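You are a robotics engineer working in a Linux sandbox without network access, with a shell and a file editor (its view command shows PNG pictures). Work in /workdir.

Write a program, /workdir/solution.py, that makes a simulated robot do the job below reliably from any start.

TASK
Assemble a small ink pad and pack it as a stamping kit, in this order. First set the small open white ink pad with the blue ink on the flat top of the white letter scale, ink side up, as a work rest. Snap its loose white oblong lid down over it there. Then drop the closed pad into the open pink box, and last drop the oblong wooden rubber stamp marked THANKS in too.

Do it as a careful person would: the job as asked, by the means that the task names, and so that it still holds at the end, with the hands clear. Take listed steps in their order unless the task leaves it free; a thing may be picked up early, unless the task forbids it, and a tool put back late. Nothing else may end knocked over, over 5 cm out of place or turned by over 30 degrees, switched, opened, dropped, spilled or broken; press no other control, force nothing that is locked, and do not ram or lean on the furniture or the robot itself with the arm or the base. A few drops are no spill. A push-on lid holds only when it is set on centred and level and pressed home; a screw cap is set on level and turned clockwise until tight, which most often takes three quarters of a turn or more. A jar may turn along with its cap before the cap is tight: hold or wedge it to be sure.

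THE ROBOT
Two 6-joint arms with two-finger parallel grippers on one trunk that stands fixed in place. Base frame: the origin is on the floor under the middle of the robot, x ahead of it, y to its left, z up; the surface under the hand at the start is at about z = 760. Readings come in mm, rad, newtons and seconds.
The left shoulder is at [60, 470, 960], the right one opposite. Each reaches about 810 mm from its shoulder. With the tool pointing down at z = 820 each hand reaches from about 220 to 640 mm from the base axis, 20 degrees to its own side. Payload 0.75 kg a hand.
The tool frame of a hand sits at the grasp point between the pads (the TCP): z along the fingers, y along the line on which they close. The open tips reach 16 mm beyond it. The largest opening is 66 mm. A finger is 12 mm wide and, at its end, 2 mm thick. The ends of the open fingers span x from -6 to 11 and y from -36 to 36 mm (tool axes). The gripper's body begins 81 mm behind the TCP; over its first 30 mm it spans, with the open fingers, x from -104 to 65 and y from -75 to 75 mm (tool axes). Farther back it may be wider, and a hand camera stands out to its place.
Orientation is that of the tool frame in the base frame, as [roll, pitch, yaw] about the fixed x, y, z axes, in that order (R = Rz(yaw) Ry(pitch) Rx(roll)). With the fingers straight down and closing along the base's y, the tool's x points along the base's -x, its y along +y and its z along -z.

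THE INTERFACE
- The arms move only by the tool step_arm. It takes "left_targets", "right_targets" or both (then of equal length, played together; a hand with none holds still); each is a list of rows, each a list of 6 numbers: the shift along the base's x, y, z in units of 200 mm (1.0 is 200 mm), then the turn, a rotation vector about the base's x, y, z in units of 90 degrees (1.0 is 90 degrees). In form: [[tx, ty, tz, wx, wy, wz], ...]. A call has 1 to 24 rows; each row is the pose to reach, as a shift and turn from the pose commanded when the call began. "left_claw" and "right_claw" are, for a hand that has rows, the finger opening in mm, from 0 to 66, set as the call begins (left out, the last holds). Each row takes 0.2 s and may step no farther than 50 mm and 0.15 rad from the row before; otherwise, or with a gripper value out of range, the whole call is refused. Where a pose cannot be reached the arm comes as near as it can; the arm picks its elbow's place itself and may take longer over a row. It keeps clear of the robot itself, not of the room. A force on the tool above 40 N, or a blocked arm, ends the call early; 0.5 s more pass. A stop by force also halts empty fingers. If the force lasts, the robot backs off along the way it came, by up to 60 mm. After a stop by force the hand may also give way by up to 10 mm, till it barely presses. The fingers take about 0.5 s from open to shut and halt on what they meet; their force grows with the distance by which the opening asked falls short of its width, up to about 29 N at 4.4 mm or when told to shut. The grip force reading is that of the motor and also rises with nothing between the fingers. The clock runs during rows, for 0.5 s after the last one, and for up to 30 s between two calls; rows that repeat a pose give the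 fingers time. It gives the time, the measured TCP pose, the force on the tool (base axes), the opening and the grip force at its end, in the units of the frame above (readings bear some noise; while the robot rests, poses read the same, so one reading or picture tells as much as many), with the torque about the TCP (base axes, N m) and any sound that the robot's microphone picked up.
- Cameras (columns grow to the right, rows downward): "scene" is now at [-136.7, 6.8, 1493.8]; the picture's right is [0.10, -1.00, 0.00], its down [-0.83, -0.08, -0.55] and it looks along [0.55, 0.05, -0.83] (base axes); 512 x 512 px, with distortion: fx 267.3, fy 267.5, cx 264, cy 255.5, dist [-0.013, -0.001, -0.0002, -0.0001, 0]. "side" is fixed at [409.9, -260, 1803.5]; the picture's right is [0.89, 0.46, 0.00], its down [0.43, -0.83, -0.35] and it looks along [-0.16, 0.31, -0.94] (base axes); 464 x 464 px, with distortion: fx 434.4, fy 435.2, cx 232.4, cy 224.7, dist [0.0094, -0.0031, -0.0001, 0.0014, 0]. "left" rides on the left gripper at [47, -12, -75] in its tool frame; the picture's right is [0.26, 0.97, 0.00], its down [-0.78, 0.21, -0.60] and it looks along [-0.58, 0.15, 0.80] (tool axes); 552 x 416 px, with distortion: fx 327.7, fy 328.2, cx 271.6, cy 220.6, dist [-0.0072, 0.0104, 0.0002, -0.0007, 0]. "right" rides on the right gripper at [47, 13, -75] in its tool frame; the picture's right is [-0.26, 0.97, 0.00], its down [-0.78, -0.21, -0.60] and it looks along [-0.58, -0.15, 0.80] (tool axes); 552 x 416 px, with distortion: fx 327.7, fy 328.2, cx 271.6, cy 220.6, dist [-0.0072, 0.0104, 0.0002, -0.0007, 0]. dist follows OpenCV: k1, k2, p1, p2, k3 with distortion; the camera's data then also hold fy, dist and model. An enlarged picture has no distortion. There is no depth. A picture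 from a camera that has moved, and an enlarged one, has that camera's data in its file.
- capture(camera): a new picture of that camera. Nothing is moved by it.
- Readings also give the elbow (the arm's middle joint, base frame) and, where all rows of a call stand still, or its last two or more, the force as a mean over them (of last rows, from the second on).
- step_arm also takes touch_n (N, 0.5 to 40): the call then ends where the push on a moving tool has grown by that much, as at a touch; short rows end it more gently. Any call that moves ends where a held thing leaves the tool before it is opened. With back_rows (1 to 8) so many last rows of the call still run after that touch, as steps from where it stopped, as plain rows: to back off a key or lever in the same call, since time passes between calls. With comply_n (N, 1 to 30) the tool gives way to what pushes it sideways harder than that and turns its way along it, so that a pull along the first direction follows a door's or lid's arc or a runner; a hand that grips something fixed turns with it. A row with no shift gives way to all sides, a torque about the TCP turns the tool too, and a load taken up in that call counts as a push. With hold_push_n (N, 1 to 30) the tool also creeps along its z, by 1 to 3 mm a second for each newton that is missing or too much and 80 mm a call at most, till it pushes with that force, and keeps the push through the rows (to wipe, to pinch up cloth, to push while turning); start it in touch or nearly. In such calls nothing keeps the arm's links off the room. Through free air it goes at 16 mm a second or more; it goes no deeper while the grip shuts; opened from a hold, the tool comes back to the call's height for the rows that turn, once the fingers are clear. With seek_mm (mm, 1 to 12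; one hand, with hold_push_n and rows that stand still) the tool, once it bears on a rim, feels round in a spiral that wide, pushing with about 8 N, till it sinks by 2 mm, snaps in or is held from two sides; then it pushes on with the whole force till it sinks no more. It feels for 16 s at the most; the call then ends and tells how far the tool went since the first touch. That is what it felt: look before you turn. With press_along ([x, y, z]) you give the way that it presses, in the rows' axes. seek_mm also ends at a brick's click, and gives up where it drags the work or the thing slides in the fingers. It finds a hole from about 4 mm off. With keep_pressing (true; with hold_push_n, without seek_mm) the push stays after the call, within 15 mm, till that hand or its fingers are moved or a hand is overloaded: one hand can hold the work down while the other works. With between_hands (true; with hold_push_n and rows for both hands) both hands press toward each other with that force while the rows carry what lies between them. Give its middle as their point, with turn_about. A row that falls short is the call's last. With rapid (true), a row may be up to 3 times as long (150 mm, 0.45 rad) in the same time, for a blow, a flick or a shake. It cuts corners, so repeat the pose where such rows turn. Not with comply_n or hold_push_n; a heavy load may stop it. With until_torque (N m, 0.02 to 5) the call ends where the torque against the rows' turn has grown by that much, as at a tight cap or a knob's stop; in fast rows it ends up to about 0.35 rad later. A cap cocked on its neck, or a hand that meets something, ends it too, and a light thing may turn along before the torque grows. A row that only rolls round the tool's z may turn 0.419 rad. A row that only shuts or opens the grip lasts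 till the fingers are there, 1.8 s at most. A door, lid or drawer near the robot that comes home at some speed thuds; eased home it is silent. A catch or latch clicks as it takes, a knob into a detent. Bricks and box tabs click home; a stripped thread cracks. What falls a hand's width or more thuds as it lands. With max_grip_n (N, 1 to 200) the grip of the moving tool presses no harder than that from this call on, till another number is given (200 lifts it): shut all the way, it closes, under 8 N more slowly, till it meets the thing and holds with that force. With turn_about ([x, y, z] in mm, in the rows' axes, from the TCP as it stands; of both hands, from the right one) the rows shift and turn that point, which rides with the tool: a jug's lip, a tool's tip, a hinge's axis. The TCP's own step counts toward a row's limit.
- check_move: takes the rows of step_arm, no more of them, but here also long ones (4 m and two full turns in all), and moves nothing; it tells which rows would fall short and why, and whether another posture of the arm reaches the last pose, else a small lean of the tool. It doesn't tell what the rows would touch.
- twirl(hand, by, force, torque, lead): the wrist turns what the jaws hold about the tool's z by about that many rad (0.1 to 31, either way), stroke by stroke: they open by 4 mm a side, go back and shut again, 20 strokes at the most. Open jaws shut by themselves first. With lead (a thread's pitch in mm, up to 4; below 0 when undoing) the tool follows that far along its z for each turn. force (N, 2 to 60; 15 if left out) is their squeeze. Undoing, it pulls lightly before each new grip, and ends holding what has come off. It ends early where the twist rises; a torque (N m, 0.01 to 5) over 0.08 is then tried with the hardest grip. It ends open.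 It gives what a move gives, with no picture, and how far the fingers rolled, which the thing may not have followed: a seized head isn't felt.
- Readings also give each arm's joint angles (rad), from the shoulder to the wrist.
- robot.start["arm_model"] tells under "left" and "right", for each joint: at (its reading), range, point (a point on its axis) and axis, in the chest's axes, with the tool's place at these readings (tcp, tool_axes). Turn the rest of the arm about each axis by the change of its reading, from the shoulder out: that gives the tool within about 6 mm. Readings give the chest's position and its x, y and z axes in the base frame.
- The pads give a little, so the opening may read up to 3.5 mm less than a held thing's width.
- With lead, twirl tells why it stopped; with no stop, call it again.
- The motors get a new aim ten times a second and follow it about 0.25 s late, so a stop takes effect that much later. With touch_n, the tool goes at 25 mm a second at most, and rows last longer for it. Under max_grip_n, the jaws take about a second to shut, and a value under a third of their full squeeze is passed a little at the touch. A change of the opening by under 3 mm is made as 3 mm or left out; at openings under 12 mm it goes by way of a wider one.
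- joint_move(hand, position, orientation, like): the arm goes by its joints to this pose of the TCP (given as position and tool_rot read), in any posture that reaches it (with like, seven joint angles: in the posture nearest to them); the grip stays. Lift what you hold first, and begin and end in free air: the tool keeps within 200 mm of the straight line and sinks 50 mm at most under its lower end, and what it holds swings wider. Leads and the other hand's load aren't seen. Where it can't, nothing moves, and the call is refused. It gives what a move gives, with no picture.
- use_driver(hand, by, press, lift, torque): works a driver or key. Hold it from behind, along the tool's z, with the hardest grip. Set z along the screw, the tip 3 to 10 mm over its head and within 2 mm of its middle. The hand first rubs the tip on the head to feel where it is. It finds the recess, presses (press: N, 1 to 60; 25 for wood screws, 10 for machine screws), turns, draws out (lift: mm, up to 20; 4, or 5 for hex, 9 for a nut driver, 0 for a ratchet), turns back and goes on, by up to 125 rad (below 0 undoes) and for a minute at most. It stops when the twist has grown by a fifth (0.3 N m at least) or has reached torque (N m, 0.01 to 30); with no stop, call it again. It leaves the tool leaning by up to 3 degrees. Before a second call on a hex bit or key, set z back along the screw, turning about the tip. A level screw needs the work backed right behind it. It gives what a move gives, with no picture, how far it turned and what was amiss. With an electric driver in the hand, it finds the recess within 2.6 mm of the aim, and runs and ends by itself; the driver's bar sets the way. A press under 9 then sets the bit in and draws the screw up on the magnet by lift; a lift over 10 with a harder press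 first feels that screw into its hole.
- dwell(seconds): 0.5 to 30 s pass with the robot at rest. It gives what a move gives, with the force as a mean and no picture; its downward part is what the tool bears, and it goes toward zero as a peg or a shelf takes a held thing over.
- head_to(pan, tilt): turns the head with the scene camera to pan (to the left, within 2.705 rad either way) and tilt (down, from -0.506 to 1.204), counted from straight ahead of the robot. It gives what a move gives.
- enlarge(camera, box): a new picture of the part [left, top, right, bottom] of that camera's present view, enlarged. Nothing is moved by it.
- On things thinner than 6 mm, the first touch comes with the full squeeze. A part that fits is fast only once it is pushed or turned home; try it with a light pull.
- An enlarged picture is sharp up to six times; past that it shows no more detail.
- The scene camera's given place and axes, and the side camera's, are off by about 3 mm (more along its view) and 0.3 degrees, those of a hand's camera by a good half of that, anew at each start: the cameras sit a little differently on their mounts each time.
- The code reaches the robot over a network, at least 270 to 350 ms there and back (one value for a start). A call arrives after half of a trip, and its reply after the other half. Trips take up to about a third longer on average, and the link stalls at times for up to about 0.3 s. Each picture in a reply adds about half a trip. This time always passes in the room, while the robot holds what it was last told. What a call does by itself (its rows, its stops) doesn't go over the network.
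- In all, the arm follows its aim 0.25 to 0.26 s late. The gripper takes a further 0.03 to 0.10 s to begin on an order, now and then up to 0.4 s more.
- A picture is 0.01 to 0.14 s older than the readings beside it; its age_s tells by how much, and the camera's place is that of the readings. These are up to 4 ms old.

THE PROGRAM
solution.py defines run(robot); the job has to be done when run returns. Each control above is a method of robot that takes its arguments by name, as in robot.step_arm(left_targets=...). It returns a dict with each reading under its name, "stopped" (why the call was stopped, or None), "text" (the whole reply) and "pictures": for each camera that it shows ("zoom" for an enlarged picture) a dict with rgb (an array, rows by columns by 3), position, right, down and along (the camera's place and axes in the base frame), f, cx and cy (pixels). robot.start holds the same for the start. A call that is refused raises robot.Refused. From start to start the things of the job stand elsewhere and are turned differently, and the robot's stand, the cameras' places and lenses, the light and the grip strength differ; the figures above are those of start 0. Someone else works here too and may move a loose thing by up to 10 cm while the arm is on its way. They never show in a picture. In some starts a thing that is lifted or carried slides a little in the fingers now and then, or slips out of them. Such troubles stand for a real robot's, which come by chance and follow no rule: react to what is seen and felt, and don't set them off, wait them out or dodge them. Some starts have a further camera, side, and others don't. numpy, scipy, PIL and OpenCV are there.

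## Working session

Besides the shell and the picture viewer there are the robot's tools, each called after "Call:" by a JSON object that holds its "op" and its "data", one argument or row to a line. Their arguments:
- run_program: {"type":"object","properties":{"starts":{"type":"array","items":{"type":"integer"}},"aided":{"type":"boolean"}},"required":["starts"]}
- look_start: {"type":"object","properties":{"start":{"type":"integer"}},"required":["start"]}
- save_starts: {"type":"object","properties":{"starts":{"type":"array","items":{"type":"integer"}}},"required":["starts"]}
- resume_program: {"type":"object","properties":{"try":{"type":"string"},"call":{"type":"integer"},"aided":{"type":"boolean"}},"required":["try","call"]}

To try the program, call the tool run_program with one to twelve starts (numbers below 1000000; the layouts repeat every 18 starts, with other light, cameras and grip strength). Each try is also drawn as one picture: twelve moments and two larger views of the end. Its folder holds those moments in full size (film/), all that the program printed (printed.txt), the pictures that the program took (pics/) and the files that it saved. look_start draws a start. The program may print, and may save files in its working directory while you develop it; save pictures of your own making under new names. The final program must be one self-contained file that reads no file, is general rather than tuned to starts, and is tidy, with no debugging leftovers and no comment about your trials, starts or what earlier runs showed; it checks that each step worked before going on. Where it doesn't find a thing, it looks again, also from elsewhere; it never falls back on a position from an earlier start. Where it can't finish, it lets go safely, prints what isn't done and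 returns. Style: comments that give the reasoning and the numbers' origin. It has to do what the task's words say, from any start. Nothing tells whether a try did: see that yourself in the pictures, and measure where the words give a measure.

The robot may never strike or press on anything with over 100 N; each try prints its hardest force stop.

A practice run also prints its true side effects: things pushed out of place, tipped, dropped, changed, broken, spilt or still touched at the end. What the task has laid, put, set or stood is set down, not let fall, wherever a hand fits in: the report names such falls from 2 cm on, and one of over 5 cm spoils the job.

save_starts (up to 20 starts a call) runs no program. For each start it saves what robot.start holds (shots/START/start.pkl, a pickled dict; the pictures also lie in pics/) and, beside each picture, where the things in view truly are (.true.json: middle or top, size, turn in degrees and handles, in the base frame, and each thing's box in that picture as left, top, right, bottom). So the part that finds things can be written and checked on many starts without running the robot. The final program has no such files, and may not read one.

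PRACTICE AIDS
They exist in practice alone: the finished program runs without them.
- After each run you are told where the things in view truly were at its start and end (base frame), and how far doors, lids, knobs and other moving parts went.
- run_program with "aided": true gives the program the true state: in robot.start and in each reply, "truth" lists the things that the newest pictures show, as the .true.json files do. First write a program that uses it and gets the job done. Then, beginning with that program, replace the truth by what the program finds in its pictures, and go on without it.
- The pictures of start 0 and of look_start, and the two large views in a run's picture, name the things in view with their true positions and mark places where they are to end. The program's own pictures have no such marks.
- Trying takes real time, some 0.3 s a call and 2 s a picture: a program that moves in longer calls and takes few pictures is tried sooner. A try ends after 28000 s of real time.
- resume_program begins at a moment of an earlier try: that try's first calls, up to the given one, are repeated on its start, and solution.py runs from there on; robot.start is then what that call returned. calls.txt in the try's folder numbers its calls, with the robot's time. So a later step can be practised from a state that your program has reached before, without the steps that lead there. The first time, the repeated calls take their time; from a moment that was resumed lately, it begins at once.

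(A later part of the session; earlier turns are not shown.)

```bash
cd /workdir; cat src/b_vision.py
```

```text
# ---------------------------------------------------------------------------
# Seeing: a patch of colour suggests where a thing is, then the edges of its
# model are fitted to the picture. The share of edges found tells it from
# look-alikes.
# ---------------------------------------------------------------------------

# How far a fit may stray from its guess along and about the base axes (mm, rad).
FLAT = np.array([50, 50, 0.01, 1e-4, 1e-4, 1])
LEVEL = np.array([50, 50, 1, 0.001, 0.001, 1])
FREE = np.array([50, 50, 50, 0.1, 0.1, 1])


def opened(mask):
    """The mask without its specks."""
    return cv2.morphologyEx(mask.astype(np.uint8), cv2.MORPH_OPEN, np.ones((3, 3), np.uint8))


def joined(mask, rows, columns):
    """The mask with its gaps filled, up to this size."""
    return cv2.morphologyEx(mask.astype(np.uint8), cv2.MORPH_CLOSE, np.ones((rows, columns), np.uint8))


class Picture:
    """A picture without distortion or colour cast, and its camera's pose."""

    def __init__(self, data):
        self.focal = np.array([data["f"], data.get("fy", data["f"])])
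        self.centre = np.array([data["cx"], data["cy"]])
        axes = np.column_stack([data["right"], data["down"], data["along"]])
        self.pose = frame(data["position"], Rotation.from_matrix(axes).as_matrix())
        rgb = np.asarray(data["rgb"], np.float32)
        if "dist" in data:
            lens = np.array([[self.focal[0], 0, self.centre[0]], [0, self.focal[1], self.centre[1]], [0, 0, 1]])
            rgb = cv2.undistort(rgb, lens, np.asarray(data["dist"], float))
        rgb = cv2.GaussianBlur(rgb, (0, 0), 0.7)
        # Table and scale are white and make up most of what is bright in every view.
        least = rgb.min(axis=2)
        white = np.median(rgb[least >= 0.75 * np.percentile(least, 90)], axis=0)
        red, green, blue = np.moveaxis(rgb / np.maximum(white, 1), 2, 0)
        # Ratios do not depend on shade, so they pick out patches; differences
        # blur evenly to both sides, so they place edges.
        self.maps = {
            "blue": (blue - red) / (blue + red + 0.15),
            "ink": 1 - red,
            "tan": (red - blue) / (red + blue + 0.15),
            "wood": red - blue,
            "rose": (red - green) / (red + green + 0.15),
            "pink": red - green,
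            "green": (green - np.maximum(red, blue)) / (green + 0.1),
            "dark": 1 - (red + green + blue) / 3,
        }
        self.size = np.array(least.shape[::-1])

    def project(self, points):
        seen = apply(inverse(self.pose), points)
        return self.centre + self.focal * seen[..., :2] / np.maximum(seen[..., 2:], 1)

    def on_level(self, pixels, z):
        """Where the rays of these pixels meet the level z."""
        slopes = (np.asarray(pixels, float) - self.centre) / self.focal
        rays = np.c_[slopes, np.ones(len(slopes))] @ self.pose[:3, :3].T
        return self.pose[:3, 3] + rays * (z - self.pose[2, 3]) / np.minimum(rays[:, 2:], -0.05)

    def pixels_per_mm(self, point):
        return self.focal[0] / max(apply(inverse(self.pose), point)[2], 20)

    def shows(self, pixels, margin=2):
        return np.all((pixels > margin) & (pixels < self.size - 1 - margin), axis=-1)

    def sample(self, name, pixels):
        return map_coordinates(self.maps[name], [pixels[..., 1], pixels[..., 0]], order=1, mode="nearest")

    def bare(self, points):
        """Whether all these points show as plain white, in light or in shade."""
        pixels, limits = self.project(points), {"dark": 0.4, "tan": 0.06, "rose": 0.06}
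        return all(np.abs(self.sample(name, pixels)).max() < most for name, most in limits.items())

    def patches(self, mask, z, least_area, most_area):
        """The patches of a mask as polygons on the level z, if their hull's area (mm2) fits."""
        for contour in cv2.findContours(opened(mask), cv2.RETR_EXTERNAL, cv2.CHAIN_APPROX_NONE)[0]:
            polygon = self.on_level(contour[:, 0], z)[:, :2].astype(np.float32)
            if least_area < cv2.contourArea(cv2.convexHull(polygon)) < most_area:
                yield polygon

    def edge_offsets(self, name, pixels, normals, reach):
        """How far along each normal the map falls most steeply (pixels), and by how much."""
        steps = np.arange(-np.ceil(reach) - 3, np.ceil(reach) + 3.1, 0.5)
        lines = pixels[:, None] + steps[:, None] * normals[:, None]
        across = normals[:, None, ::-1] * (1, -1)
        profile = sum(self.sample(name, lines + side * across) for side in (-1.5, 0, 1.5)) / 3
        fall = -gaussian_filter1d(profile, 1.5, axis=1, order=1, mode="nearest")
        best = np.argmax(fall * np.exp(-(steps / (2 * reach)) ** 2) * (np.abs(steps) <= reach), axis=1)
        best = np.clip(best, 6, len(steps) - 7)
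        rows = np.arange(len(best))
        before, peak, after = (fall[rows, best + k] for k in (-1, 0, 1))
        fine = np.clip(0.5 * (after - before) / np.maximum(2 * peak - before - after, 1e-6), -1, 1)
        return steps[best] + 0.5 * fine, profile[rows, best - 4] - profile[rows, best + 4]


def ring(points):
    """The sides of a polygon as pairs of points."""
    return np.stack([points, np.roll(points, -1, axis=0)], axis=1)


def silhouette(points, picture, pose):
    """The sides of a convex body's outline, counter-clockwise as the camera sees them."""
    pixels = picture.project(apply(pose, points)).astype(np.float32)
    return ring(points[cv2.convexHull(pixels, clockwise=True, returnPoints=False)[:, 0]])


def long_axis(polygon):
    """Middle and direction of the rectangle that encloses a polygon."""
    corners = cv2.boxPoints(cv2.minAreaRect(polygon))
    side = max(corners[1] - corners[0], corners[2] - corners[1], key=np.linalg.norm)
    return corners.mean(axis=0), np.arctan2(side[1], side[0])


class Model:
    """What a thing looks like. Its edges run with the colour on their left."""

    colour = "ink"                   # the map whose edges are fitted
    rough = None                     # another map for the first, wide steps
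    contrast = 0.1                   # the least fall of that map at an edge
    spacing = 1.5                    # mm between the points tried along an edge
    slack = 0.6                      # mm by which the thing may differ from its model
    reach = 6.0                      # mm by which a first guess may be off
    enough = 0.7                     # share of the edge points that must be found
    give = FREE                      # what a close view can tell of its pose

    def edges(self, picture, pose):
        raise NotImplementedError

    def guesses(self, picture, z):
        """Rough poses of the thing, if it rests on the level z."""
        return []

    def plausible(self, picture, pose):
        return True

    def fit(self, picture, pose, give):
        """Refine a pose; give is how far its six coordinates may be off (mm, rad).

        Returns the pose and the share of the edge points that bear it out.
        """
        guess, share = pose, 0.0
        for part in (1, 1, 0.6, 0.4, 0.25, 0.2, 0.15, 0.1, 0.1):
            scale = picture.pixels_per_mm(pose[:3, 3])
            points, ways = [], []
            for start, end in self.edges(picture, pose):
                count = int(np.linalg.norm(end - start) / self.spacing)
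                points += [start + (end - start) * (k + 1) / (count + 1) for k in range(count)]
                ways += [(end - start) / np.linalg.norm(end - start)] * count
            if len(points) < 12:
                return pose, 0.0
            points, ways = np.array(points), np.array(ways)
            pixels = picture.project(apply(pose, points))
            along = picture.project(apply(pose, points + ways)) - pixels
            normals = along[:, ::-1] * (-1, 1) / np.maximum(np.linalg.norm(along, axis=1), 1e-6)[:, None]
            reach = max(part * self.reach * scale, 2.0)
            colour = self.rough if self.rough and part > 0.3 else self.colour
            offsets, falls = picture.edge_offsets(colour, pixels, normals, reach)
            found = picture.shows(pixels) & (falls > self.contrast)
            if found.sum() < 12:
                return pose, 0.0
            steps = np.diag([0.1] * 3 + [0.001] * 3)
            slopes = np.array([((picture.project(apply(nudged(pose, step), points)) - pixels) * normals).sum(axis=1)
                               / step.sum() for step in steps]).T
            step, prior = np.zeros(6), np.diag(1 / np.square(give))
            for spread in np.array([1, 0.5, 0.3]) * reach:
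                weights = found / (1 + ((offsets - slopes @ step) / spread) ** 2) ** 2
                step = np.linalg.solve((slopes.T * weights) @ slopes + prior,
                                       (slopes.T * weights) @ offsets + prior @ difference(guess, pose))
            pose = nudged(pose, step)
            share = np.mean(found & (np.abs(offsets - slopes @ step) < max(1.0, self.slack * scale)))
        return pose, share

    def find(self, picture, z, give, expected=()):
        """All poses at which the picture shows the thing, the best first."""
        fits = [self.fit(picture, guess, give) for guess in [*expected, *self.guesses(picture, z)]]
        fits.sort(key=lambda fit: -fit[1])
        return [pose for pose, share in fits if share >= self.enough and self.plausible(picture, pose)]


class Felt(Model):
    """The open pad, by its blue felt: the white base hardly shows on white."""

    body = np.vstack([outline(54.8, 27.9, z, radius=3) for z in (6.9, 13.0)])
    rough = "blue"                   # colour is blurred, but tells the felt from the base in shadow

    def edges(self, picture, pose):
        return silhouette(self.body, picture, pose)

    def guesses(self, picture, z):
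        for patch in picture.patches(picture.maps["blue"] > 0.16, z + 10, 800, 3400):
            (x, y), yaw = long_axis(patch)
            yield lying(x, y, z, yaw)

    def plausible(self, picture, pose):
        return np.median(picture.sample("blue", picture.project(apply(pose, outline(40, 16, 13, 6))))) > 0.14


class Label(Model):
    """The lid, by the three by three blue squares printed on it."""

    middle = 4.0                     # the squares lie this far toward the words DYE INK
    pitch, square = 8.45, 7.05
    spacing, slack, reach, contrast, enough = 1.7, 0.35, 1.5, 0.015, 0.6

    def __init__(self, height):
        self.height = height
        places = [(self.middle + i * self.pitch, j * self.pitch) for i in (-1, 0, 1) for j in (-1, 0, 1)]
        self.sides = np.vstack([ring(outline(self.square, self.square, self.height, middle=p)) for p in places])
        # The darkness of the whole print, words as bars, tells its two ends apart.
        x, y = self.grid(0)
        marks = [(px, py, self.square, self.square, 0.47 - 0.0125 * (px - self.middle - py)) for px, py in places]
        marks += [(self.middle + px, 0, *rest) for px, *rest in
                  [(14.8, 1, 24, 0.4), (19.1, 5.7, 19, 0.35), (-17.7, 3.5, 19, 0.22), (-26.1, 2.7, 17, 0.25)]]
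        ink = sum(dark * (abs(x - px) < long / 2) * (abs(y - py) < wide / 2) for px, py, long, wide, dark in marks)
        self.print = self.unshaded(cv2.GaussianBlur(ink, (0, 0), 1.2))

    @staticmethod
    def grid(margin):
        """Two points a mm, within the 56 x 28 mm label: under a sheen it is much brighter than the lid."""
        return np.meshgrid(*(np.arange(-half - margin, half + margin + 0.1, 0.5) for half in (26, 12)))

    @staticmethod
    def unshaded(ink):
        return (ink - cv2.GaussianBlur(ink, (0, 0), 10)).astype(np.float32)

    def edges(self, picture, pose):
        return self.sides

    def match(self, picture, pose, margin):
        """Slide the label by up to margin mm in its own plane: best correlation and pose."""
        x, y = self.grid(margin)
        seen = picture.sample("ink", picture.project(apply(pose, np.stack([x, y, 0 * x + self.height], axis=-1))))
        scores = cv2.matchTemplate(self.unshaded(np.minimum(seen, 0.8)), self.print, cv2.TM_CCOEFF_NORMED)
        _, score, _, (column, row) = cv2.minMaxLoc(scores)
        return score, pose @ frame((column / 2 - margin, row / 2 - margin, 0))

    def fit(self, picture, pose, give):
        """The squares also fit when turned or a row off; the whole print tells which way is right."""
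        pose, middle = super().fit(picture, pose, give)[0], frame((self.middle, 0, 0))
        ways = [pose @ middle @ lying(i * self.pitch, j * self.pitch, 0, k * np.pi / 2) @ inverse(middle)
                for i, j in itertools.product((0, -1, 1), repeat=2) for k in range(4)]
        return super().fit(picture, max(ways, key=lambda pose: self.match(picture, pose, 1)[0]), give)

    def guesses(self, picture, z):
        for least in (0.1, 0.05):                # a sheen makes the squares pale
            for patch in picture.patches(joined(picture.maps["blue"] > least, 9, 9), z + self.height, 100, 1100):
                (x, y), _ = long_axis(patch)
                score, pose = max((self.match(picture, lying(x, y, z, yaw) @ frame((-self.middle, 0, 0)), 7)
                                   for yaw in np.arange(0, 360, 7.5) * DEG), key=lambda match: match[0])
                if score > 0.45:
                    yield pose

    def plausible(self, picture, pose):
        """The other pads' lids bear the same print in other colours."""
        squares = picture.project(apply(pose, self.sides.reshape(9, 8, 3).mean(axis=1)))
        return np.mean(picture.sample("blue", squares)) > 0.02 and self.match(picture, pose, 1)[0] > 0.62


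class Block(Model):
    """The stamp, by the outline of its wood, which has eased edges."""

    body = np.vstack([outline(61.2 - inset, 33.5 - inset, z, radius=2)
                      for z, inset in ((4.2, 3), (5.7, 0), (23.5, 0), (25, 3))])
    colour, contrast, slack, redness = "wood", 0.04, 1.0, 0.6

    def edges(self, picture, pose):
        return silhouette(self.body, picture, pose)

    def guesses(self, picture, z):
        for patch in picture.patches(picture.maps["wood"] > 0.08, z + 14, 1300, 6000):
            (x, y), yaw = long_axis(patch)
            for turn in (0, -25 * DEG, 25 * DEG, 90 * DEG):      # its sides widen the patch
                yield lying(x, y, z, yaw + turn)

    def plausible(self, picture, pose):
        """It is tan rather than pink, at least on its sides: glare can turn its top white."""
        pixels = picture.project(apply(pose, np.vstack([outline(58, 30, z, 8) for z in (10, 18, 25)])))
        tan, rose = picture.sample("tan", pixels), picture.sample("rose", pixels)
        return np.mean((tan > 0.03) & (rose < self.redness * tan)) > 0.3


class Tumbled(Block):
    """The stamp after a fall, with any long face up: a block midway between its width and its height."""

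    body = np.vstack([outline(60, 29, z, radius=2) for z in (2, 28)])
    slack, give, redness = 3.5, LEVEL, 1.0       # its red rubber may show


class Carton(Model):
    """The box, by the pink outer walls that face the camera."""

    top, foot = outline(131, 131, 97), outline(131, 131, 0)
    colour, contrast, spacing, slack, reach, enough = "pink", 0.04, 4.0, 1.5, 25.0, 0.5

    def edges(self, picture, pose):
        eye = inverse(pose)[:3] @ picture.pose[:, 3]
        facing = [eye[:2] @ (a + b)[:2] / 131 > 131 for a, b in ring(self.foot)]
        sides = []
        for k in np.nonzero(facing)[0]:
            n = (k + 1) % 4
            sides += [(self.foot[k], self.foot[n]), (self.top[n], self.top[k])]
            sides += [(self.top[k], self.foot[k])] * (not facing[k - 1])
            sides += [(self.foot[n], self.top[n])] * (not facing[n])
        return sides

    def guesses(self, picture, z):
        ribbon = int(25 * picture.pixels_per_mm((400, 0, z))) | 1        # it parts each wall into two patches
        for patch in picture.patches(joined(opened(picture.maps["rose"] > 0.1), 1, ribbon), z, 3000, 90000):
            # The walls' feet are the patch's near side; pink cards may join it behind.
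            rays = patch - picture.pose[:2, 3]
            distance = np.linalg.norm(rays, axis=1)
            near = np.c_[patch, np.full(len(patch), z)][distance < distance.min() + 110]
            for yaw in np.arange(0, 90, 15) * DEG:
                pose = lying(*picture.pose[:2, 3], z, yaw)
                low, high = (extreme(apply(inverse(pose), near), axis=0)[:2] for extreme in (np.min, np.max))
                yield pose @ frame((*np.where(low > 0, low + 65, np.where(high < 0, high - 65, (low + high) / 2)), 0))

    def plausible(self, picture, pose):
        """Unlike a pink card, it is not pink in the middle."""
        return np.median(picture.sample("rose", picture.project(apply(pose, outline(70, 70, 97, 20))))) < 0.1


class Rim(Model):
    """The box from close above, by the pink line round its white lining; the hand hides much of it."""

    colour, contrast, spacing, slack, reach, enough, give = "pink", 0.03, 3.0, 0.8, 20.0, 0.2, LEVEL

    def edges(self, picture, pose):
        return ring(outline(127, 127, 97)[::-1])


class Panel(Model):
    """The scale, by its green display and the round black button beside it."""

    display = outline(24, 60, 18, middle=(-86, 0))
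    button = np.vstack([outline(17.5, 17.5, z, 8.7, middle=(-86, -55)) for z in (18, 20)])
    colour, contrast, slack, enough = "dark", 0.06, 1.0, 0.8

    def edges(self, picture, pose):
        return np.vstack([ring(self.display), silhouette(self.button, picture, pose)])

    def guesses(self, picture, z):
        for patch in picture.patches(picture.maps["green"] > 0.02, z + 18, 800, 2200):
            (x, y), yaw = long_axis(patch)
            for turn in (-90 * DEG, 90 * DEG):
                yield lying(x, y, z, yaw + turn) @ frame((86, 0, 0))

    def plausible(self, picture, pose):
        return np.median(picture.sample("dark", picture.project(apply(pose, outline(13, 13, 20, 6, (-86, -55)))))) > 0.4


class Fingers(Model):
    """The fingertips in the tool's frame, as a hand camera sees them against the table."""

    # The outer edge, the tip and the far inner edge; y counts from the gripping face.
    rim = np.array([(11.8, 8.9, -1.0), (8.5, 0.4, 16.4), (-1.6, 0.2, 15.8), (-10.9, 2.6, -11.0)])
    colour, contrast, spacing, slack, reach, enough = "dark", 0.25, 1.0, 0.3, 8.0, 0.8

    def __init__(self, opening):
        one = self.rim + (0, opening / 2, 0)
        self.sides = np.vstack([ring(one)[:3], ring(one[::-1] * (1, -1, 1))[:3]])

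    def edges(self, picture, pose):
        return self.sides
```

```bash
cd /workdir; cat src/c_arm.py
```

```text
# ---------------------------------------------------------------------------
# Moving: the joints are soft and stick, and their readings are off. Each arm
# learns how far it trails its orders and, from its camera, where it truly is.
# ---------------------------------------------------------------------------

# The tool with its fingers down, in a frame between the very tips.
DOWN = frame(turn=(0, np.pi, 0)) @ frame((-3.5, 0, -16))


class Setback(Exception):
    """A step did not work; the robot clears its hands, looks again and retries."""


def photograph(robot, camera, view=None, points=None):
    """A new picture, enlarged round the points if given; view is a whole one with the camera's present pose."""
    if points is None:
        return Picture(robot.capture(camera=camera)["pictures"][camera])
    pixels = view.project(points)
    low, high = pixels.min(axis=0), pixels.max(axis=0)
    half = view.size / 2 * np.clip(np.max((high - low) / view.size), 1 / 6, 1)       # sharp up to six times
    middle = np.clip((low + high) / 2, half, view.size - half)
    box = [int(round(edge)) for edge in np.r_[middle - half, middle + half]]
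    return Picture(robot.enlarge(camera=camera, box=box)["pictures"]["zoom"])


class Arm:
    JOINTS = [0, 1, 3, 4, 5, 6]      # the third of the seven readings is a dummy
    ROW_MM, ROW_RAD = 25.0, 0.104    # of the tool, and of all joints together: about half a row's limit
    STIFFNESS = np.array([43, 265, 227, 10, 37, 10.4])       # N m per rad, from torque readings against lag
    DOUBT = np.repeat([0.03, 4.0], [6, 3])                   # usual size of the offsets below (rad, mm)

    def __init__(self, robot, side):
        self.robot, self.side = robot, side
        self.sign = 1 if side == "left" else -1
        model = robot.start["arm_model"][side]
        chest = frame(robot.start["chest position"], np.transpose(robot.start["chest axes"]))
        self.model_joints = np.array(model["at"])[self.JOINTS]
        tool_axes = Rotation.from_matrix(np.transpose(model["tool_axes"])).as_matrix()
        self.model_tool = chest @ frame(model["tcp"], tool_axes)
        self.limits = np.array(model["range"])[self.JOINTS].T
        self.pivots = apply(chest, np.array(model["point"])[self.JOINTS])
        self.axes = np.array(model["axis"])[self.JOINTS] @ chest[:3, :3].T
        self.axes /= np.linalg.norm(self.axes, axis=1)[:, None]
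        self.shoulder = self.pivots[1]
        self.offsets = np.zeros(9)               # of the six joints from their readings, and of the head camera's place
        self.trail = np.zeros((2, 6))            # learnt part of the lag, for joints going down and up
        self.way = np.ones(6, int)               # 1 where a joint last went up, else 0
        self.note(robot.start)
        self.order = self.joints                 # the joint angles last ordered
        self.view = Picture(robot.start["pictures"][side])
        self.mount = inverse(self.read) @ self.view.pose
        self.mount_checked = self.parked = False
        self.held, self.grip = None, None        # the thing in the hand, and its pose in the tool's frame

    def note(self, reply):
        def value(name):
            return np.array(reply[f"{self.side}_{name}"], float)

        self.reply = reply
        self.read = frame(value("position"), Rotation.from_euler("xyz", value("tool_rot")).as_matrix())
        self.joints = self.solve(self.read, value("joint angles")[self.JOINTS])      # finer than their readings
        self.opening = float(value("gripper_width"))

    def bearing(self, pose):
        """The direction from the shoulder to a pose."""
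        return np.arctan2(*(pose[:2, 3] - self.shoulder[:2])[::-1])

    def pose_at(self, joints):
        """Where the tool truly is at these readings."""
        return shifted(self.forward(joints + self.offsets[:6])[0], self.offsets[6:])

    @property
    def pose(self):
        return self.pose_at(self.joints)

    def calibrate(self, pose):
        """Take this as the tool's true pose by the least change of the offsets, unless it is too far off to be so."""
        most = (14, 14, 8, 4, 4, 5) if self.offsets.any() else (25, 25, 15, 10, 10, 12)      # mm and degrees
        if np.any(np.abs(difference(pose, self.pose)) > most * np.repeat([1, DEG], 3)):
            return False
        for _ in range(3):
            slopes = np.c_[self.forward(self.joints + self.offsets[:6])[1], np.eye(6, 3)] * self.DOUBT
            self.offsets += self.DOUBT * (np.linalg.pinv(slopes) @ difference(pose, self.pose))
        return True

    def forward(self, joints):
        """The tool's pose as it would be read at these joint angles, and its Jacobian."""
        moved, axes, pivots = np.eye(4), [], []
        for axis, pivot, angle in zip(self.axes, self.pivots, joints - self.model_joints):
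            axes.append(moved[:3, :3] @ axis)
            pivots.append(apply(moved, pivot))
            turn = cv2.Rodrigues(axis * angle)[0]
            moved = moved @ frame(pivot - turn @ pivot, turn)
        pose = moved @ self.model_tool
        return pose, np.c_[np.cross(axes, pose[:3, 3] - pivots), axes].T

    def solve(self, read, joints):
        """The joint angles near the given ones at which this pose is read, or None."""
        weights = np.repeat([1, 200], 3)         # the hand is 200 mm long
        for _ in range(40):
            pose, jacobian = self.forward(joints)
            miss = weights * difference(read, pose)
            if np.abs(miss).max() < 0.01:
                return joints
            slopes = weights[:, None] * jacobian
            step = np.linalg.solve(slopes.T @ slopes + np.eye(6), slopes.T @ miss)
            joints = joints + step * min(1, 0.4 / np.abs(step).max())
        return None

    def posture(self, pose):
        """The joints' readings at a true pose, elbow up and fingers down; None if the arm is too short."""
        pose = shifted(pose, -self.offsets[6:])
        joints = np.array([-self.bearing(pose), 0.5, 1.5, 0, 1.15, 0])
        for _ in range(2):                       # the last joint's angle is found apart: it may be half a turn away
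            rest = self.forward(joints)[0][:3, :3].T @ pose[:3, :3]
            joints[5] -= np.arctan2(rest[1, 0], rest[0, 0])
        joints = self.solve(pose, joints)
        return None if joints is None else (joints - self.offsets[:6] + np.pi) % (2 * np.pi) - np.pi

    def at_ease(self, pose):
        """Whether a pose keeps the joints off their ends and the wrist bent; straight, it would have to spin."""
        joints, (low, high) = self.posture(pose), self.limits
        return joints is not None and joints[4] > 0.4 and np.all((joints > low + 0.06) & (joints < high - 0.06))

    def stretch(self, pose):
        """Distance from the shoulder to the wrist, which lies 200 mm behind the TCP."""
        return np.linalg.norm(apply(pose, (0, 0, -200)) - self.shoulder)

    def path(self, *poses):
        """Joint angles along straight lines; the tool turns as the joints would, so none passes its limit."""
        path = [self.joints]
        for pose in poses:
            start, end = path[-1], self.posture(pose)
            if end is None:
                raise Setback(f"the {self.side} hand cannot reach {pose[:3, 3].round()}")
            here, there = (self.forward(joints)[0][:3, 3] for joints in (start, end))
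            count = int(max(np.linalg.norm(there - here) / self.ROW_MM, np.abs(end - start).sum() / self.ROW_RAD)) + 1
            for part in np.arange(1, count + 1) / count:
                between = start + part * (end - start)
                exact = self.solve(frame(here + part * (there - here), self.forward(between)[0][:3, :3]), between)
                path.append(between if exact is None else exact)
        return path

    def lag(self, joints):
        """Reading less order: the shoulder and elbow sag, and every joint trails by its friction (rad)."""
        reach = np.hypot(*(self.forward(joints)[0][:2, 3] - self.shoulder[:2]))
        sag = np.array([0, 0.052 * reach, 4, 0, 2, 0]) / 1000
        friction = np.array([2.5, 6 + 0.025 * reach, 5, 2.5, 2.2, 6]) / 1000
        return sag + friction * (1 - 2 * self.way) + self.trail[self.way, np.arange(6)]

    def send(self, orders, **options):
        """Order these joint angles, one after the other, as rows of step_arm."""
        steps, self.parked = [], False
        for last, order in zip([self.order, *orders], orders):       # taking up the friction can make a row too long
            way = difference(self.forward(order)[0], self.forward(last)[0]).reshape(2, 3)
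            count = int(np.max(np.linalg.norm(way, axis=1) / (40, 0.12))) + 1
            steps += [last + (order - last) * (k + 1) / count for k in range(count)]
        while steps:
            start = self.forward(self.order)[0]
            rows = [difference(self.forward(order)[0], start) / np.repeat([200, np.pi / 2], 3) for order in steps[:24]]
            self.note(self.robot.step_arm(**{f"{self.side}_targets": [row.tolist() for row in rows]}, **options))
            self.order, steps = steps[len(rows) - 1], steps[len(rows):]
            if self.reply["stopped"]:
                self.order = self.joints         # a stop makes the measured pose the commanded one
                raise Setback(f"the {self.side} hand {self.reply['stopped']}")

    def follow(self, path):
        """Order each joint ahead of the path by as much as it will lag."""
        orders = []
        for last, joints in zip(path, path[1:]):
            self.way = np.where(np.abs(joints - last) > 0.001, joints > last, self.way).astype(int)
            orders.append(joints - self.lag(joints))
        self.send(orders + orders[-1:])

    def move(self, goal, within=3.0, via=()):
        """Go to a true pose in free air, then correct until the tool is within so many mm of it."""
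        for _ in range(4):
            path, via = self.path(*via, goal), ()
            self.follow(path)
            self.trail[self.way, np.arange(6)] += np.clip(0.8 * (self.joints - path[-1]), -0.01, 0.01)
            self.trail = np.clip(self.trail, -0.02, 0.02)
            if np.linalg.norm(difference(goal, self.pose)[:3]) < within:
                return

    def lower(self, goal, heights):
        """Aim at these heights over a pose until the tool is there or blocked; returns how high it has stayed."""
        for height in heights:
            self.follow(self.path(shifted(goal, (0, 0, height))))
            reached = self.pose[2, 3] - goal[2, 3]
            if reached < 1.5 or reached > height + 7:                # friction alone holds it back by 4 mm at most
                break
        return reached

    def press(self, forces, sound):
        """Push down with these forces in turn until the sound is heard, then ease off; returns whether it was.

        Ordering each joint as far as it gives keeps the tool from tilting.
        """
        eased, give = self.order, self.forward(self.joints)[1][:3].T @ (0, 0, -0.001) / self.STIFFNESS
        for newtons in forces:
            self.send([eased + newtons * give] * 3)
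            heard = f"heard: {sound}" in self.reply["text"]
            if heard:
                break
        self.send([eased] * 2)
        return heard

    def jump(self, goal):
        """Go by joint_move, in free air. Unlike step_arm it orders a known pose."""
        order = self.posture(goal)
        pose = self.forward(order)[0]
        self.note(self.robot.joint_move(hand=self.side, position=pose[:3, 3].tolist(),
                                        orientation=Rotation.from_matrix(pose[:3, :3]).as_euler("xyz").tolist(),
                                        like=np.insert(order, 2, 0).tolist()))
        self.order, self.parked = order, True

    def fingers(self, opening, newtons=200):
        self.send([self.order] * 3, max_grip_n=newtons, **{f"{self.side}_claw": float(opening)})

    def holding(self):
        """Whether the opening fits the thing in the hand; it may read 3.5 mm under its width."""
        return self.held is not None and self.held.least_width - 4.5 < self.opening < self.held.size[1] + 2.5

    def picture(self, points=None):
        self.view.pose = self.pose @ self.mount
        picture = photograph(self.robot, self.side, self.view, points)
        picture.pose = self.view.pose
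        return picture

    def check_mount(self):
        """The camera sits some mm off its given place; the fingertips in its picture tell by how much."""
        if not self.mount_checked:
            fits = Fingers(self.opening).find(self.picture(), None, np.repeat([5, 0.003], 3), [self.pose])
            if fits:
                self.mount, self.mount_checked = inverse(fits[0]) @ self.pose @ self.mount, True
```

```bash
cd /workdir; cat src/d_bench.py
```

```text
# ---------------------------------------------------------------------------
# Planning: the table and the things on it form one relief. A hand whose
# points all lie above it can also come and go straight from above.
# ---------------------------------------------------------------------------

OPEN = 54.0                          # 7 mm to spare on either side of the pad
NARROW = 14.0                        # both fingertips fit on a thing's top, whichever way it lies
SEATED = 5.6                         # the snapped lid's rim above the pad's underside
FLOOR, WALL = 4.0, 3.5               # of the box
REACH = 562.0                        # stretched farther, friction alone reads near the 40 N stop
DROP = 38.0                          # the highest fall into the box; the hand does not fit in much deeper


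def plate(xs, ys, z):
    """Points all over a rectangle, too close for the box's wall and its margins to pass between them."""
    xs, ys = (np.linspace(a, b, int(abs(b - a) / 12) + 2) for a, b in (xs, ys))
    return np.array(list(itertools.product(xs, ys, [z])))


def hand(opening):
    """The gripper in the tool's frame, measured in pictures: rail, camera and bracket (4 mm to spare), then fingers."""
    parts = [plate((-38, 30), (-76, 76), -70), plate((42, 64), (-26, 26), -65), plate((-108, -62), (-21, 21), -88)]
    for z in np.arange(16, -70, -10):
        back, front, thick = (np.interp(z, (-50, -35, 0, 16), sizes)
                              for sizes in ((-28, -21, -7, -1.6), (27, 22, 12, 8.5), (29, 29, 10, 2)))
        parts += [plate((back, front), (side * opening / 2, side * (opening / 2 + thick)), z) for side in (1, -1)]
    return np.vstack(parts)


def leaning(roll, pitch, yaw):
    """A turn by these degrees: first about z, then y, then x."""
    return frame(turn=(roll * DEG, 0, 0)) @ frame(turn=(0, pitch * DEG, 0)) @ frame(turn=(0, 0, yaw * DEG))


class Thing:
    def __init__(self, name, model, size, turns, tips=None, squeeze=200):
        self.name, self.model, self.size = name, model, np.array(size, float)
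        self.turns = turns           # in how many turns about z it looks the same
        self.tips = tips             # how high above its underside the fingertips take it
        self.squeeze = squeeze       # with at most so many newtons
        self.least_width = size[1]   # that the fingers may find
        self.underside = plate(*np.outer(self.size[:2], (-0.5, 0.5)), 0)
        self.pose = None             # where it was last seen or let go
        self.surveyed = False        # whether that pose comes fresh from the head camera

    def covers(self, points, margin=0.0):
        return np.all(np.abs(apply(inverse(self.pose), points)[..., :2]) < self.size[:2] / 2 + margin, axis=-1)

    def like(self, pose, other):
        """Of the poses that look the same as this one, the one turned most like the other."""
        poses = [pose @ leaning(0, 0, 360 * k / self.turns) for k in range(self.turns)]
        return pose if other is None else max(poses, key=lambda pose: pose[:3, 0] @ other[:3, 0])

    def around(self, pose, margin):
        return apply(pose, np.vstack([outline(*self.size[:2] + 2 * margin, z) for z in (0, self.size[2])]))


class Bench:
    """The things of the job, and the tool poses that handle them. A plan is None where there is none."""

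    def __init__(self):
        # Sizes measured in pictures. Deep grips leave room for a slide in the fingers;
        # the full squeeze across the closed pad's seam can pop its lid.
        self.pad = Thing("ink pad", Felt(), (67, 39, 13), 2, tips=1)
        self.lid = Thing("lid", Label(12), (68, 39, 12), 1, tips=3)
        self.closed = Thing("closed pad", Label(12 + SEATED), (68, 39, 12 + SEATED), 1, tips=3, squeeze=12)
        self.stamp = Thing("stamp", Block(), (62, 34, 25), 2, tips=9)
        self.box = Thing("box", Carton(), (131, 131, 97), 4)
        self.scale = Thing("scale", Panel(), (220, 170, 18), 1)
        self.things = [self.pad, self.lid, self.closed, self.stamp, self.box, self.scale]
        self.reach, self.drop = REACH, DROP
        self.failed = []             # tool poses of grips that came to nothing

    def ease(self):
        """Allow more where no plan was found; a straight arm would be 606 mm long."""
        self.reach, self.drop = min(self.reach + 10, 582), self.drop + 9

    def shut(self, pose):
        """From now on pad and lid are one thing."""
        self.closed.pose, self.pad.pose, self.lid.pose = self.resting(self.closed, pose), None, None

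    def unshut(self):
        self.lid.pose, self.closed.pose = self.closed.pose, None

    def fell(self, thing):
        if thing is self.stamp:
            thing.model, thing.size[2], thing.least_width = Tumbled(), 34, 25

    @staticmethod
    def in_front(pose):
        """Whether a pose is on the near part of the table; the craft supplies lie behind it."""
        return 170 < pose[0, 3] < 620 and abs(pose[1, 3]) < 680

    def pan(self):
        """The middle of the scale's 146 x 140 mm pan, which lies behind the display."""
        return self.scale.pose @ frame((18, 0, self.scale.size[2]))

    def on_scale(self, thing):
        return (thing.pose is not None and self.scale.pose is not None and tilt_of(thing.pose) < 8 * DEG
                and np.all(np.abs(apply(inverse(self.pan()) @ thing.pose, thing.underside)[:, :2]) < 68))

    def on_pad(self, pose):
        return pose is not None and self.pad.pose is not None and apart(pose, self.pad.pose) < 25

    def blocks_pan(self, pose):
        return pose is not None and apart(pose, self.pan()) < 85

    def in_box(self, thing):
        return thing.pose is not None and self.box.pose is not None and self.box.covers(thing.pose[:3, 3], -10)

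    def resting(self, thing, pose):
        """The pose set level on the table, the scale or the box's floor."""
        z = TABLE_Z
        for base, height in ((self.scale, self.scale.size[2]), (self.box, FLOOR)):
            if thing.tips is not None and base.pose is not None and base.covers(pose[:3, 3]):
                z = TABLE_Z + height
        if thing is self.lid and self.on_pad(pose):
            z += SEATED
        return lying(*pose[:2, 3], z, yaw_of(pose))

    def sighted(self, thing, pose):
        """Note what the head camera saw; what lies in the box goes along with it."""
        pose = thing.like(pose, thing.pose)
        if thing is self.box and thing.pose is not None and self.in_box(self.closed):
            self.closed.pose = pose @ inverse(thing.pose) @ self.closed.pose
        thing.pose, thing.surveyed = pose, True

    def relief(self, points, margin, without):
        """The height of whatever stands under or within the margin of each point."""
        level = np.full(len(points), TABLE_Z)
        for thing in self.things:
            if thing.pose is not None and thing not in without:
                top = thing.pose[2, 3] + thing.size[2]
                if thing is self.box:
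                    top = np.where(thing.covers(points, -WALL - margin), TABLE_Z + FLOOR, top)
                level = np.where(thing.covers(points, margin), np.maximum(level, top), level)
        return level

    def headroom(self, pose, body, margin, without):
        points = apply(pose, body)
        return np.min(points[:, 2] - self.relief(points, margin, without))

    @staticmethod
    def body(arm, opening):
        """The hand and what it holds, in the tool's frame."""
        return np.vstack([hand(opening)] + ([apply(arm.grip, arm.held.underside)] if arm.held else []))

    def rate(self, arm, pose, body, without, most_lift, margin=5.0):
        """Raise a tool pose until it is clear. Returns its cost, which counts like mm of lift, and the pose."""
        if arm.stretch(pose) > self.reach + 10:
            return np.inf, pose
        lift = max(0.0, -self.headroom(pose, body, margin, without))
        pose = shifted(pose, (0, 0, lift))
        stretch = arm.stretch(pose)
        if lift > most_lift or stretch > self.reach:
            return np.inf, pose
        twist = abs((yaw_of(pose) - arm.bearing(pose)) % (2 * np.pi) - np.pi)      # of the last joint
        return lift + max(0.0, stretch - 520) / 4 + twist ** 2, pose

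    @staticmethod
    def cheapest(arm, offers):
        """Of (cost, pose) pairs, the cheapest pose that the arm reaches, also from above."""
        for cost, pose in sorted(offers, key=lambda offer: offer[0]):
            if cost < np.inf and all(arm.at_ease(shifted(pose, (0, 0, up))) for up in (0, 60)):
                return pose
        return None

    def grips(self, arm, thing, pose, rolls=(0, -4, 4, -8, 8), alongs=(0, -8, 8, -16, 16)):
        """Ways to take a thing across its width. Leaning along its length adds reach and does not spoil the grip."""
        body = hand(OPEN)
        for flip, pitch, roll, along in itertools.product((0, 180), range(-40, 41, 8), rolls, alongs):
            tool = pose @ frame((along, 0, thing.tips)) @ leaning(roll, pitch, flip) @ DOWN
            cost, tool = self.rate(arm, tool, body, [thing], 5)
            yield cost + abs(pitch) / 2 + 4 * abs(roll) + abs(along), tool

    def plan_grip(self, arm, thing):
        """What has failed is not repeated: from another side there may be less glare or more room."""
        def repeats(tool):
            return sum(apart(tool, other) < 25 and np.linalg.norm(difference(tool, other)[3:]) < 12 * DEG
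                       for other in self.failed)

        offers = self.grips(arm, thing, thing.pose)
        return self.cheapest(arm, [(cost + 30 * repeats(tool), tool) for cost, tool in offers])

    def plan_touch(self, arm, thing):
        """Both fingertips on the middle of a thing's top."""
        top, body, offers = frame(apply(thing.pose, (0, 0, thing.size[2]))), hand(NARROW), []
        for pitch, yaw in itertools.product(range(-45, 46, 15), range(0, 360, 20)):
            cost, tool = self.rate(arm, top @ leaning(0, 0, yaw) @ leaning(0, pitch, 0) @ DOWN, body, [thing], 12, 4)
            offers.append((cost + abs(pitch) / 2, tool))
        return self.cheapest(arm, offers)

    def plan_drag(self, arms, thing):
        """The shortest shift to a free spot where a hand gets at the thing, not toward the table's edge or the back."""
        x, y, z = thing.pose[:3, 3]
        for distance, angle in itertools.product((20, 35, 50, 70, 90), np.arange(0, 360, 30) * DEG):
            way = distance * np.array([np.cos(angle), np.sin(angle), 0])
            place = self.resting(thing, shifted(thing.pose, way))
            if min(x, 310) <= place[0, 3] <= max(x, 510) and place[2, 3] < z + 3:
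                if np.all(self.relief(apply(place, thing.underside), 10, [thing]) == place[2, 3]):
                    if any(self.cheapest(arm, self.grips(arm, thing, place, [0], [0])) is not None for arm in arms):
                        return way
        return None

    def plan_set(self, arm, pose, without=()):
        """Bring the held thing to this pose, either way round."""
        body, without = self.body(arm, OPEN), [arm.held, *without]
        tools = [pose @ leaning(0, 0, flip) @ inverse(arm.grip) for flip in (0, 180)]
        return self.cheapest(arm, [self.rate(arm, tool, body, without, 6) for tool in tools])

    def plan_rest(self, arm):
        """The pad goes to the middle of the pan, in line with the arm, which then leans in its own plane."""
        return self.plan_set(arm, lying(*self.pan()[:3, 3], arm.bearing(self.pan())))

    def plan_seat(self, arm, slack=0.0):
        """A straight push needs the lid gripped in the middle and nearly upright, the tips clear of the pad's base."""
        tips = inverse(arm.grip) @ inverse(DOWN)
        if max(tilt_of(tips) / DEG - 20, abs(tips[0, 3]) - 7, 0.8 + 5 * tilt_of(tips) - tips[2, 3]) > slack:
            return None
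        return self.plan_set(arm, self.pad.pose @ frame((0, 0, SEATED)), [self.pad])

    def plan_release(self, arm):
        """Low in the box and, so that both things lie on its floor, to one side.

        The hand is nearly as wide as the box; only by leaning do its tips get off the middle.
        """
        thing, offers = arm.held, []
        body = self.body(arm, thing.size[1] + 6)
        for wall, aside, along in itertools.product(range(0, 360, 90), (0, 12, 17, 21, 25), (0, -14, 14)):
            place = self.box.pose @ leaning(0, 0, wall) @ frame((along, aside, FLOOR))
            if thing is self.closed and aside < 21:
                continue
            crowded = thing is not self.closed and self.closed.covers(apply(place, thing.underside), 2).any()
            for roll, pitch, flip in itertools.product((0, 6, 11, 15, 19), (0, -10, 10, -20, 20), (0, 180)):
                tool = place @ leaning(roll, pitch, flip) @ inverse(arm.grip)
                cost, tool = self.rate(arm, tool, body, [thing], self.drop)
                offers.append((cost + 50 * crowded + (roll + abs(pitch) + abs(along)) / 3, tool))
        return self.cheapest(arm, offers)

    def plan_handover(self, giver, taker, view):
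        """A bare, flat place near by, from which the taker gets the held thing most upright."""
        thing, offers = giver.held, []
        body, patch = self.body(giver, OPEN), plate((-54, 54), (-38, 38), 0)
        for x, y, yaw in itertools.product(range(260, 521, 20), range(-260, 401, 20), range(0, 180, 20)):
            place = self.resting(thing, lying(x, y, 0, yaw * DEG))
            points = apply(place, patch)
            if thing is self.lid and self.blocks_pan(place):
                continue
            if np.all(self.relief(points, 0, [thing]) == place[2, 3]) and view.bare(points):
                for flip in (0, 180):
                    tool = place @ leaning(0, 0, flip) @ inverse(giver.grip)
                    cost, tool = self.rate(giver, tool, body, [thing], 4, 12)
                    if cost < np.inf:
                        cost += 2 * min(cost for cost, _ in self.grips(taker, thing, place, [0], [0]))
                        offers.append((cost + apart(tool, giver.pose) / 30, tool))
        return self.cheapest(giver, offers)
```

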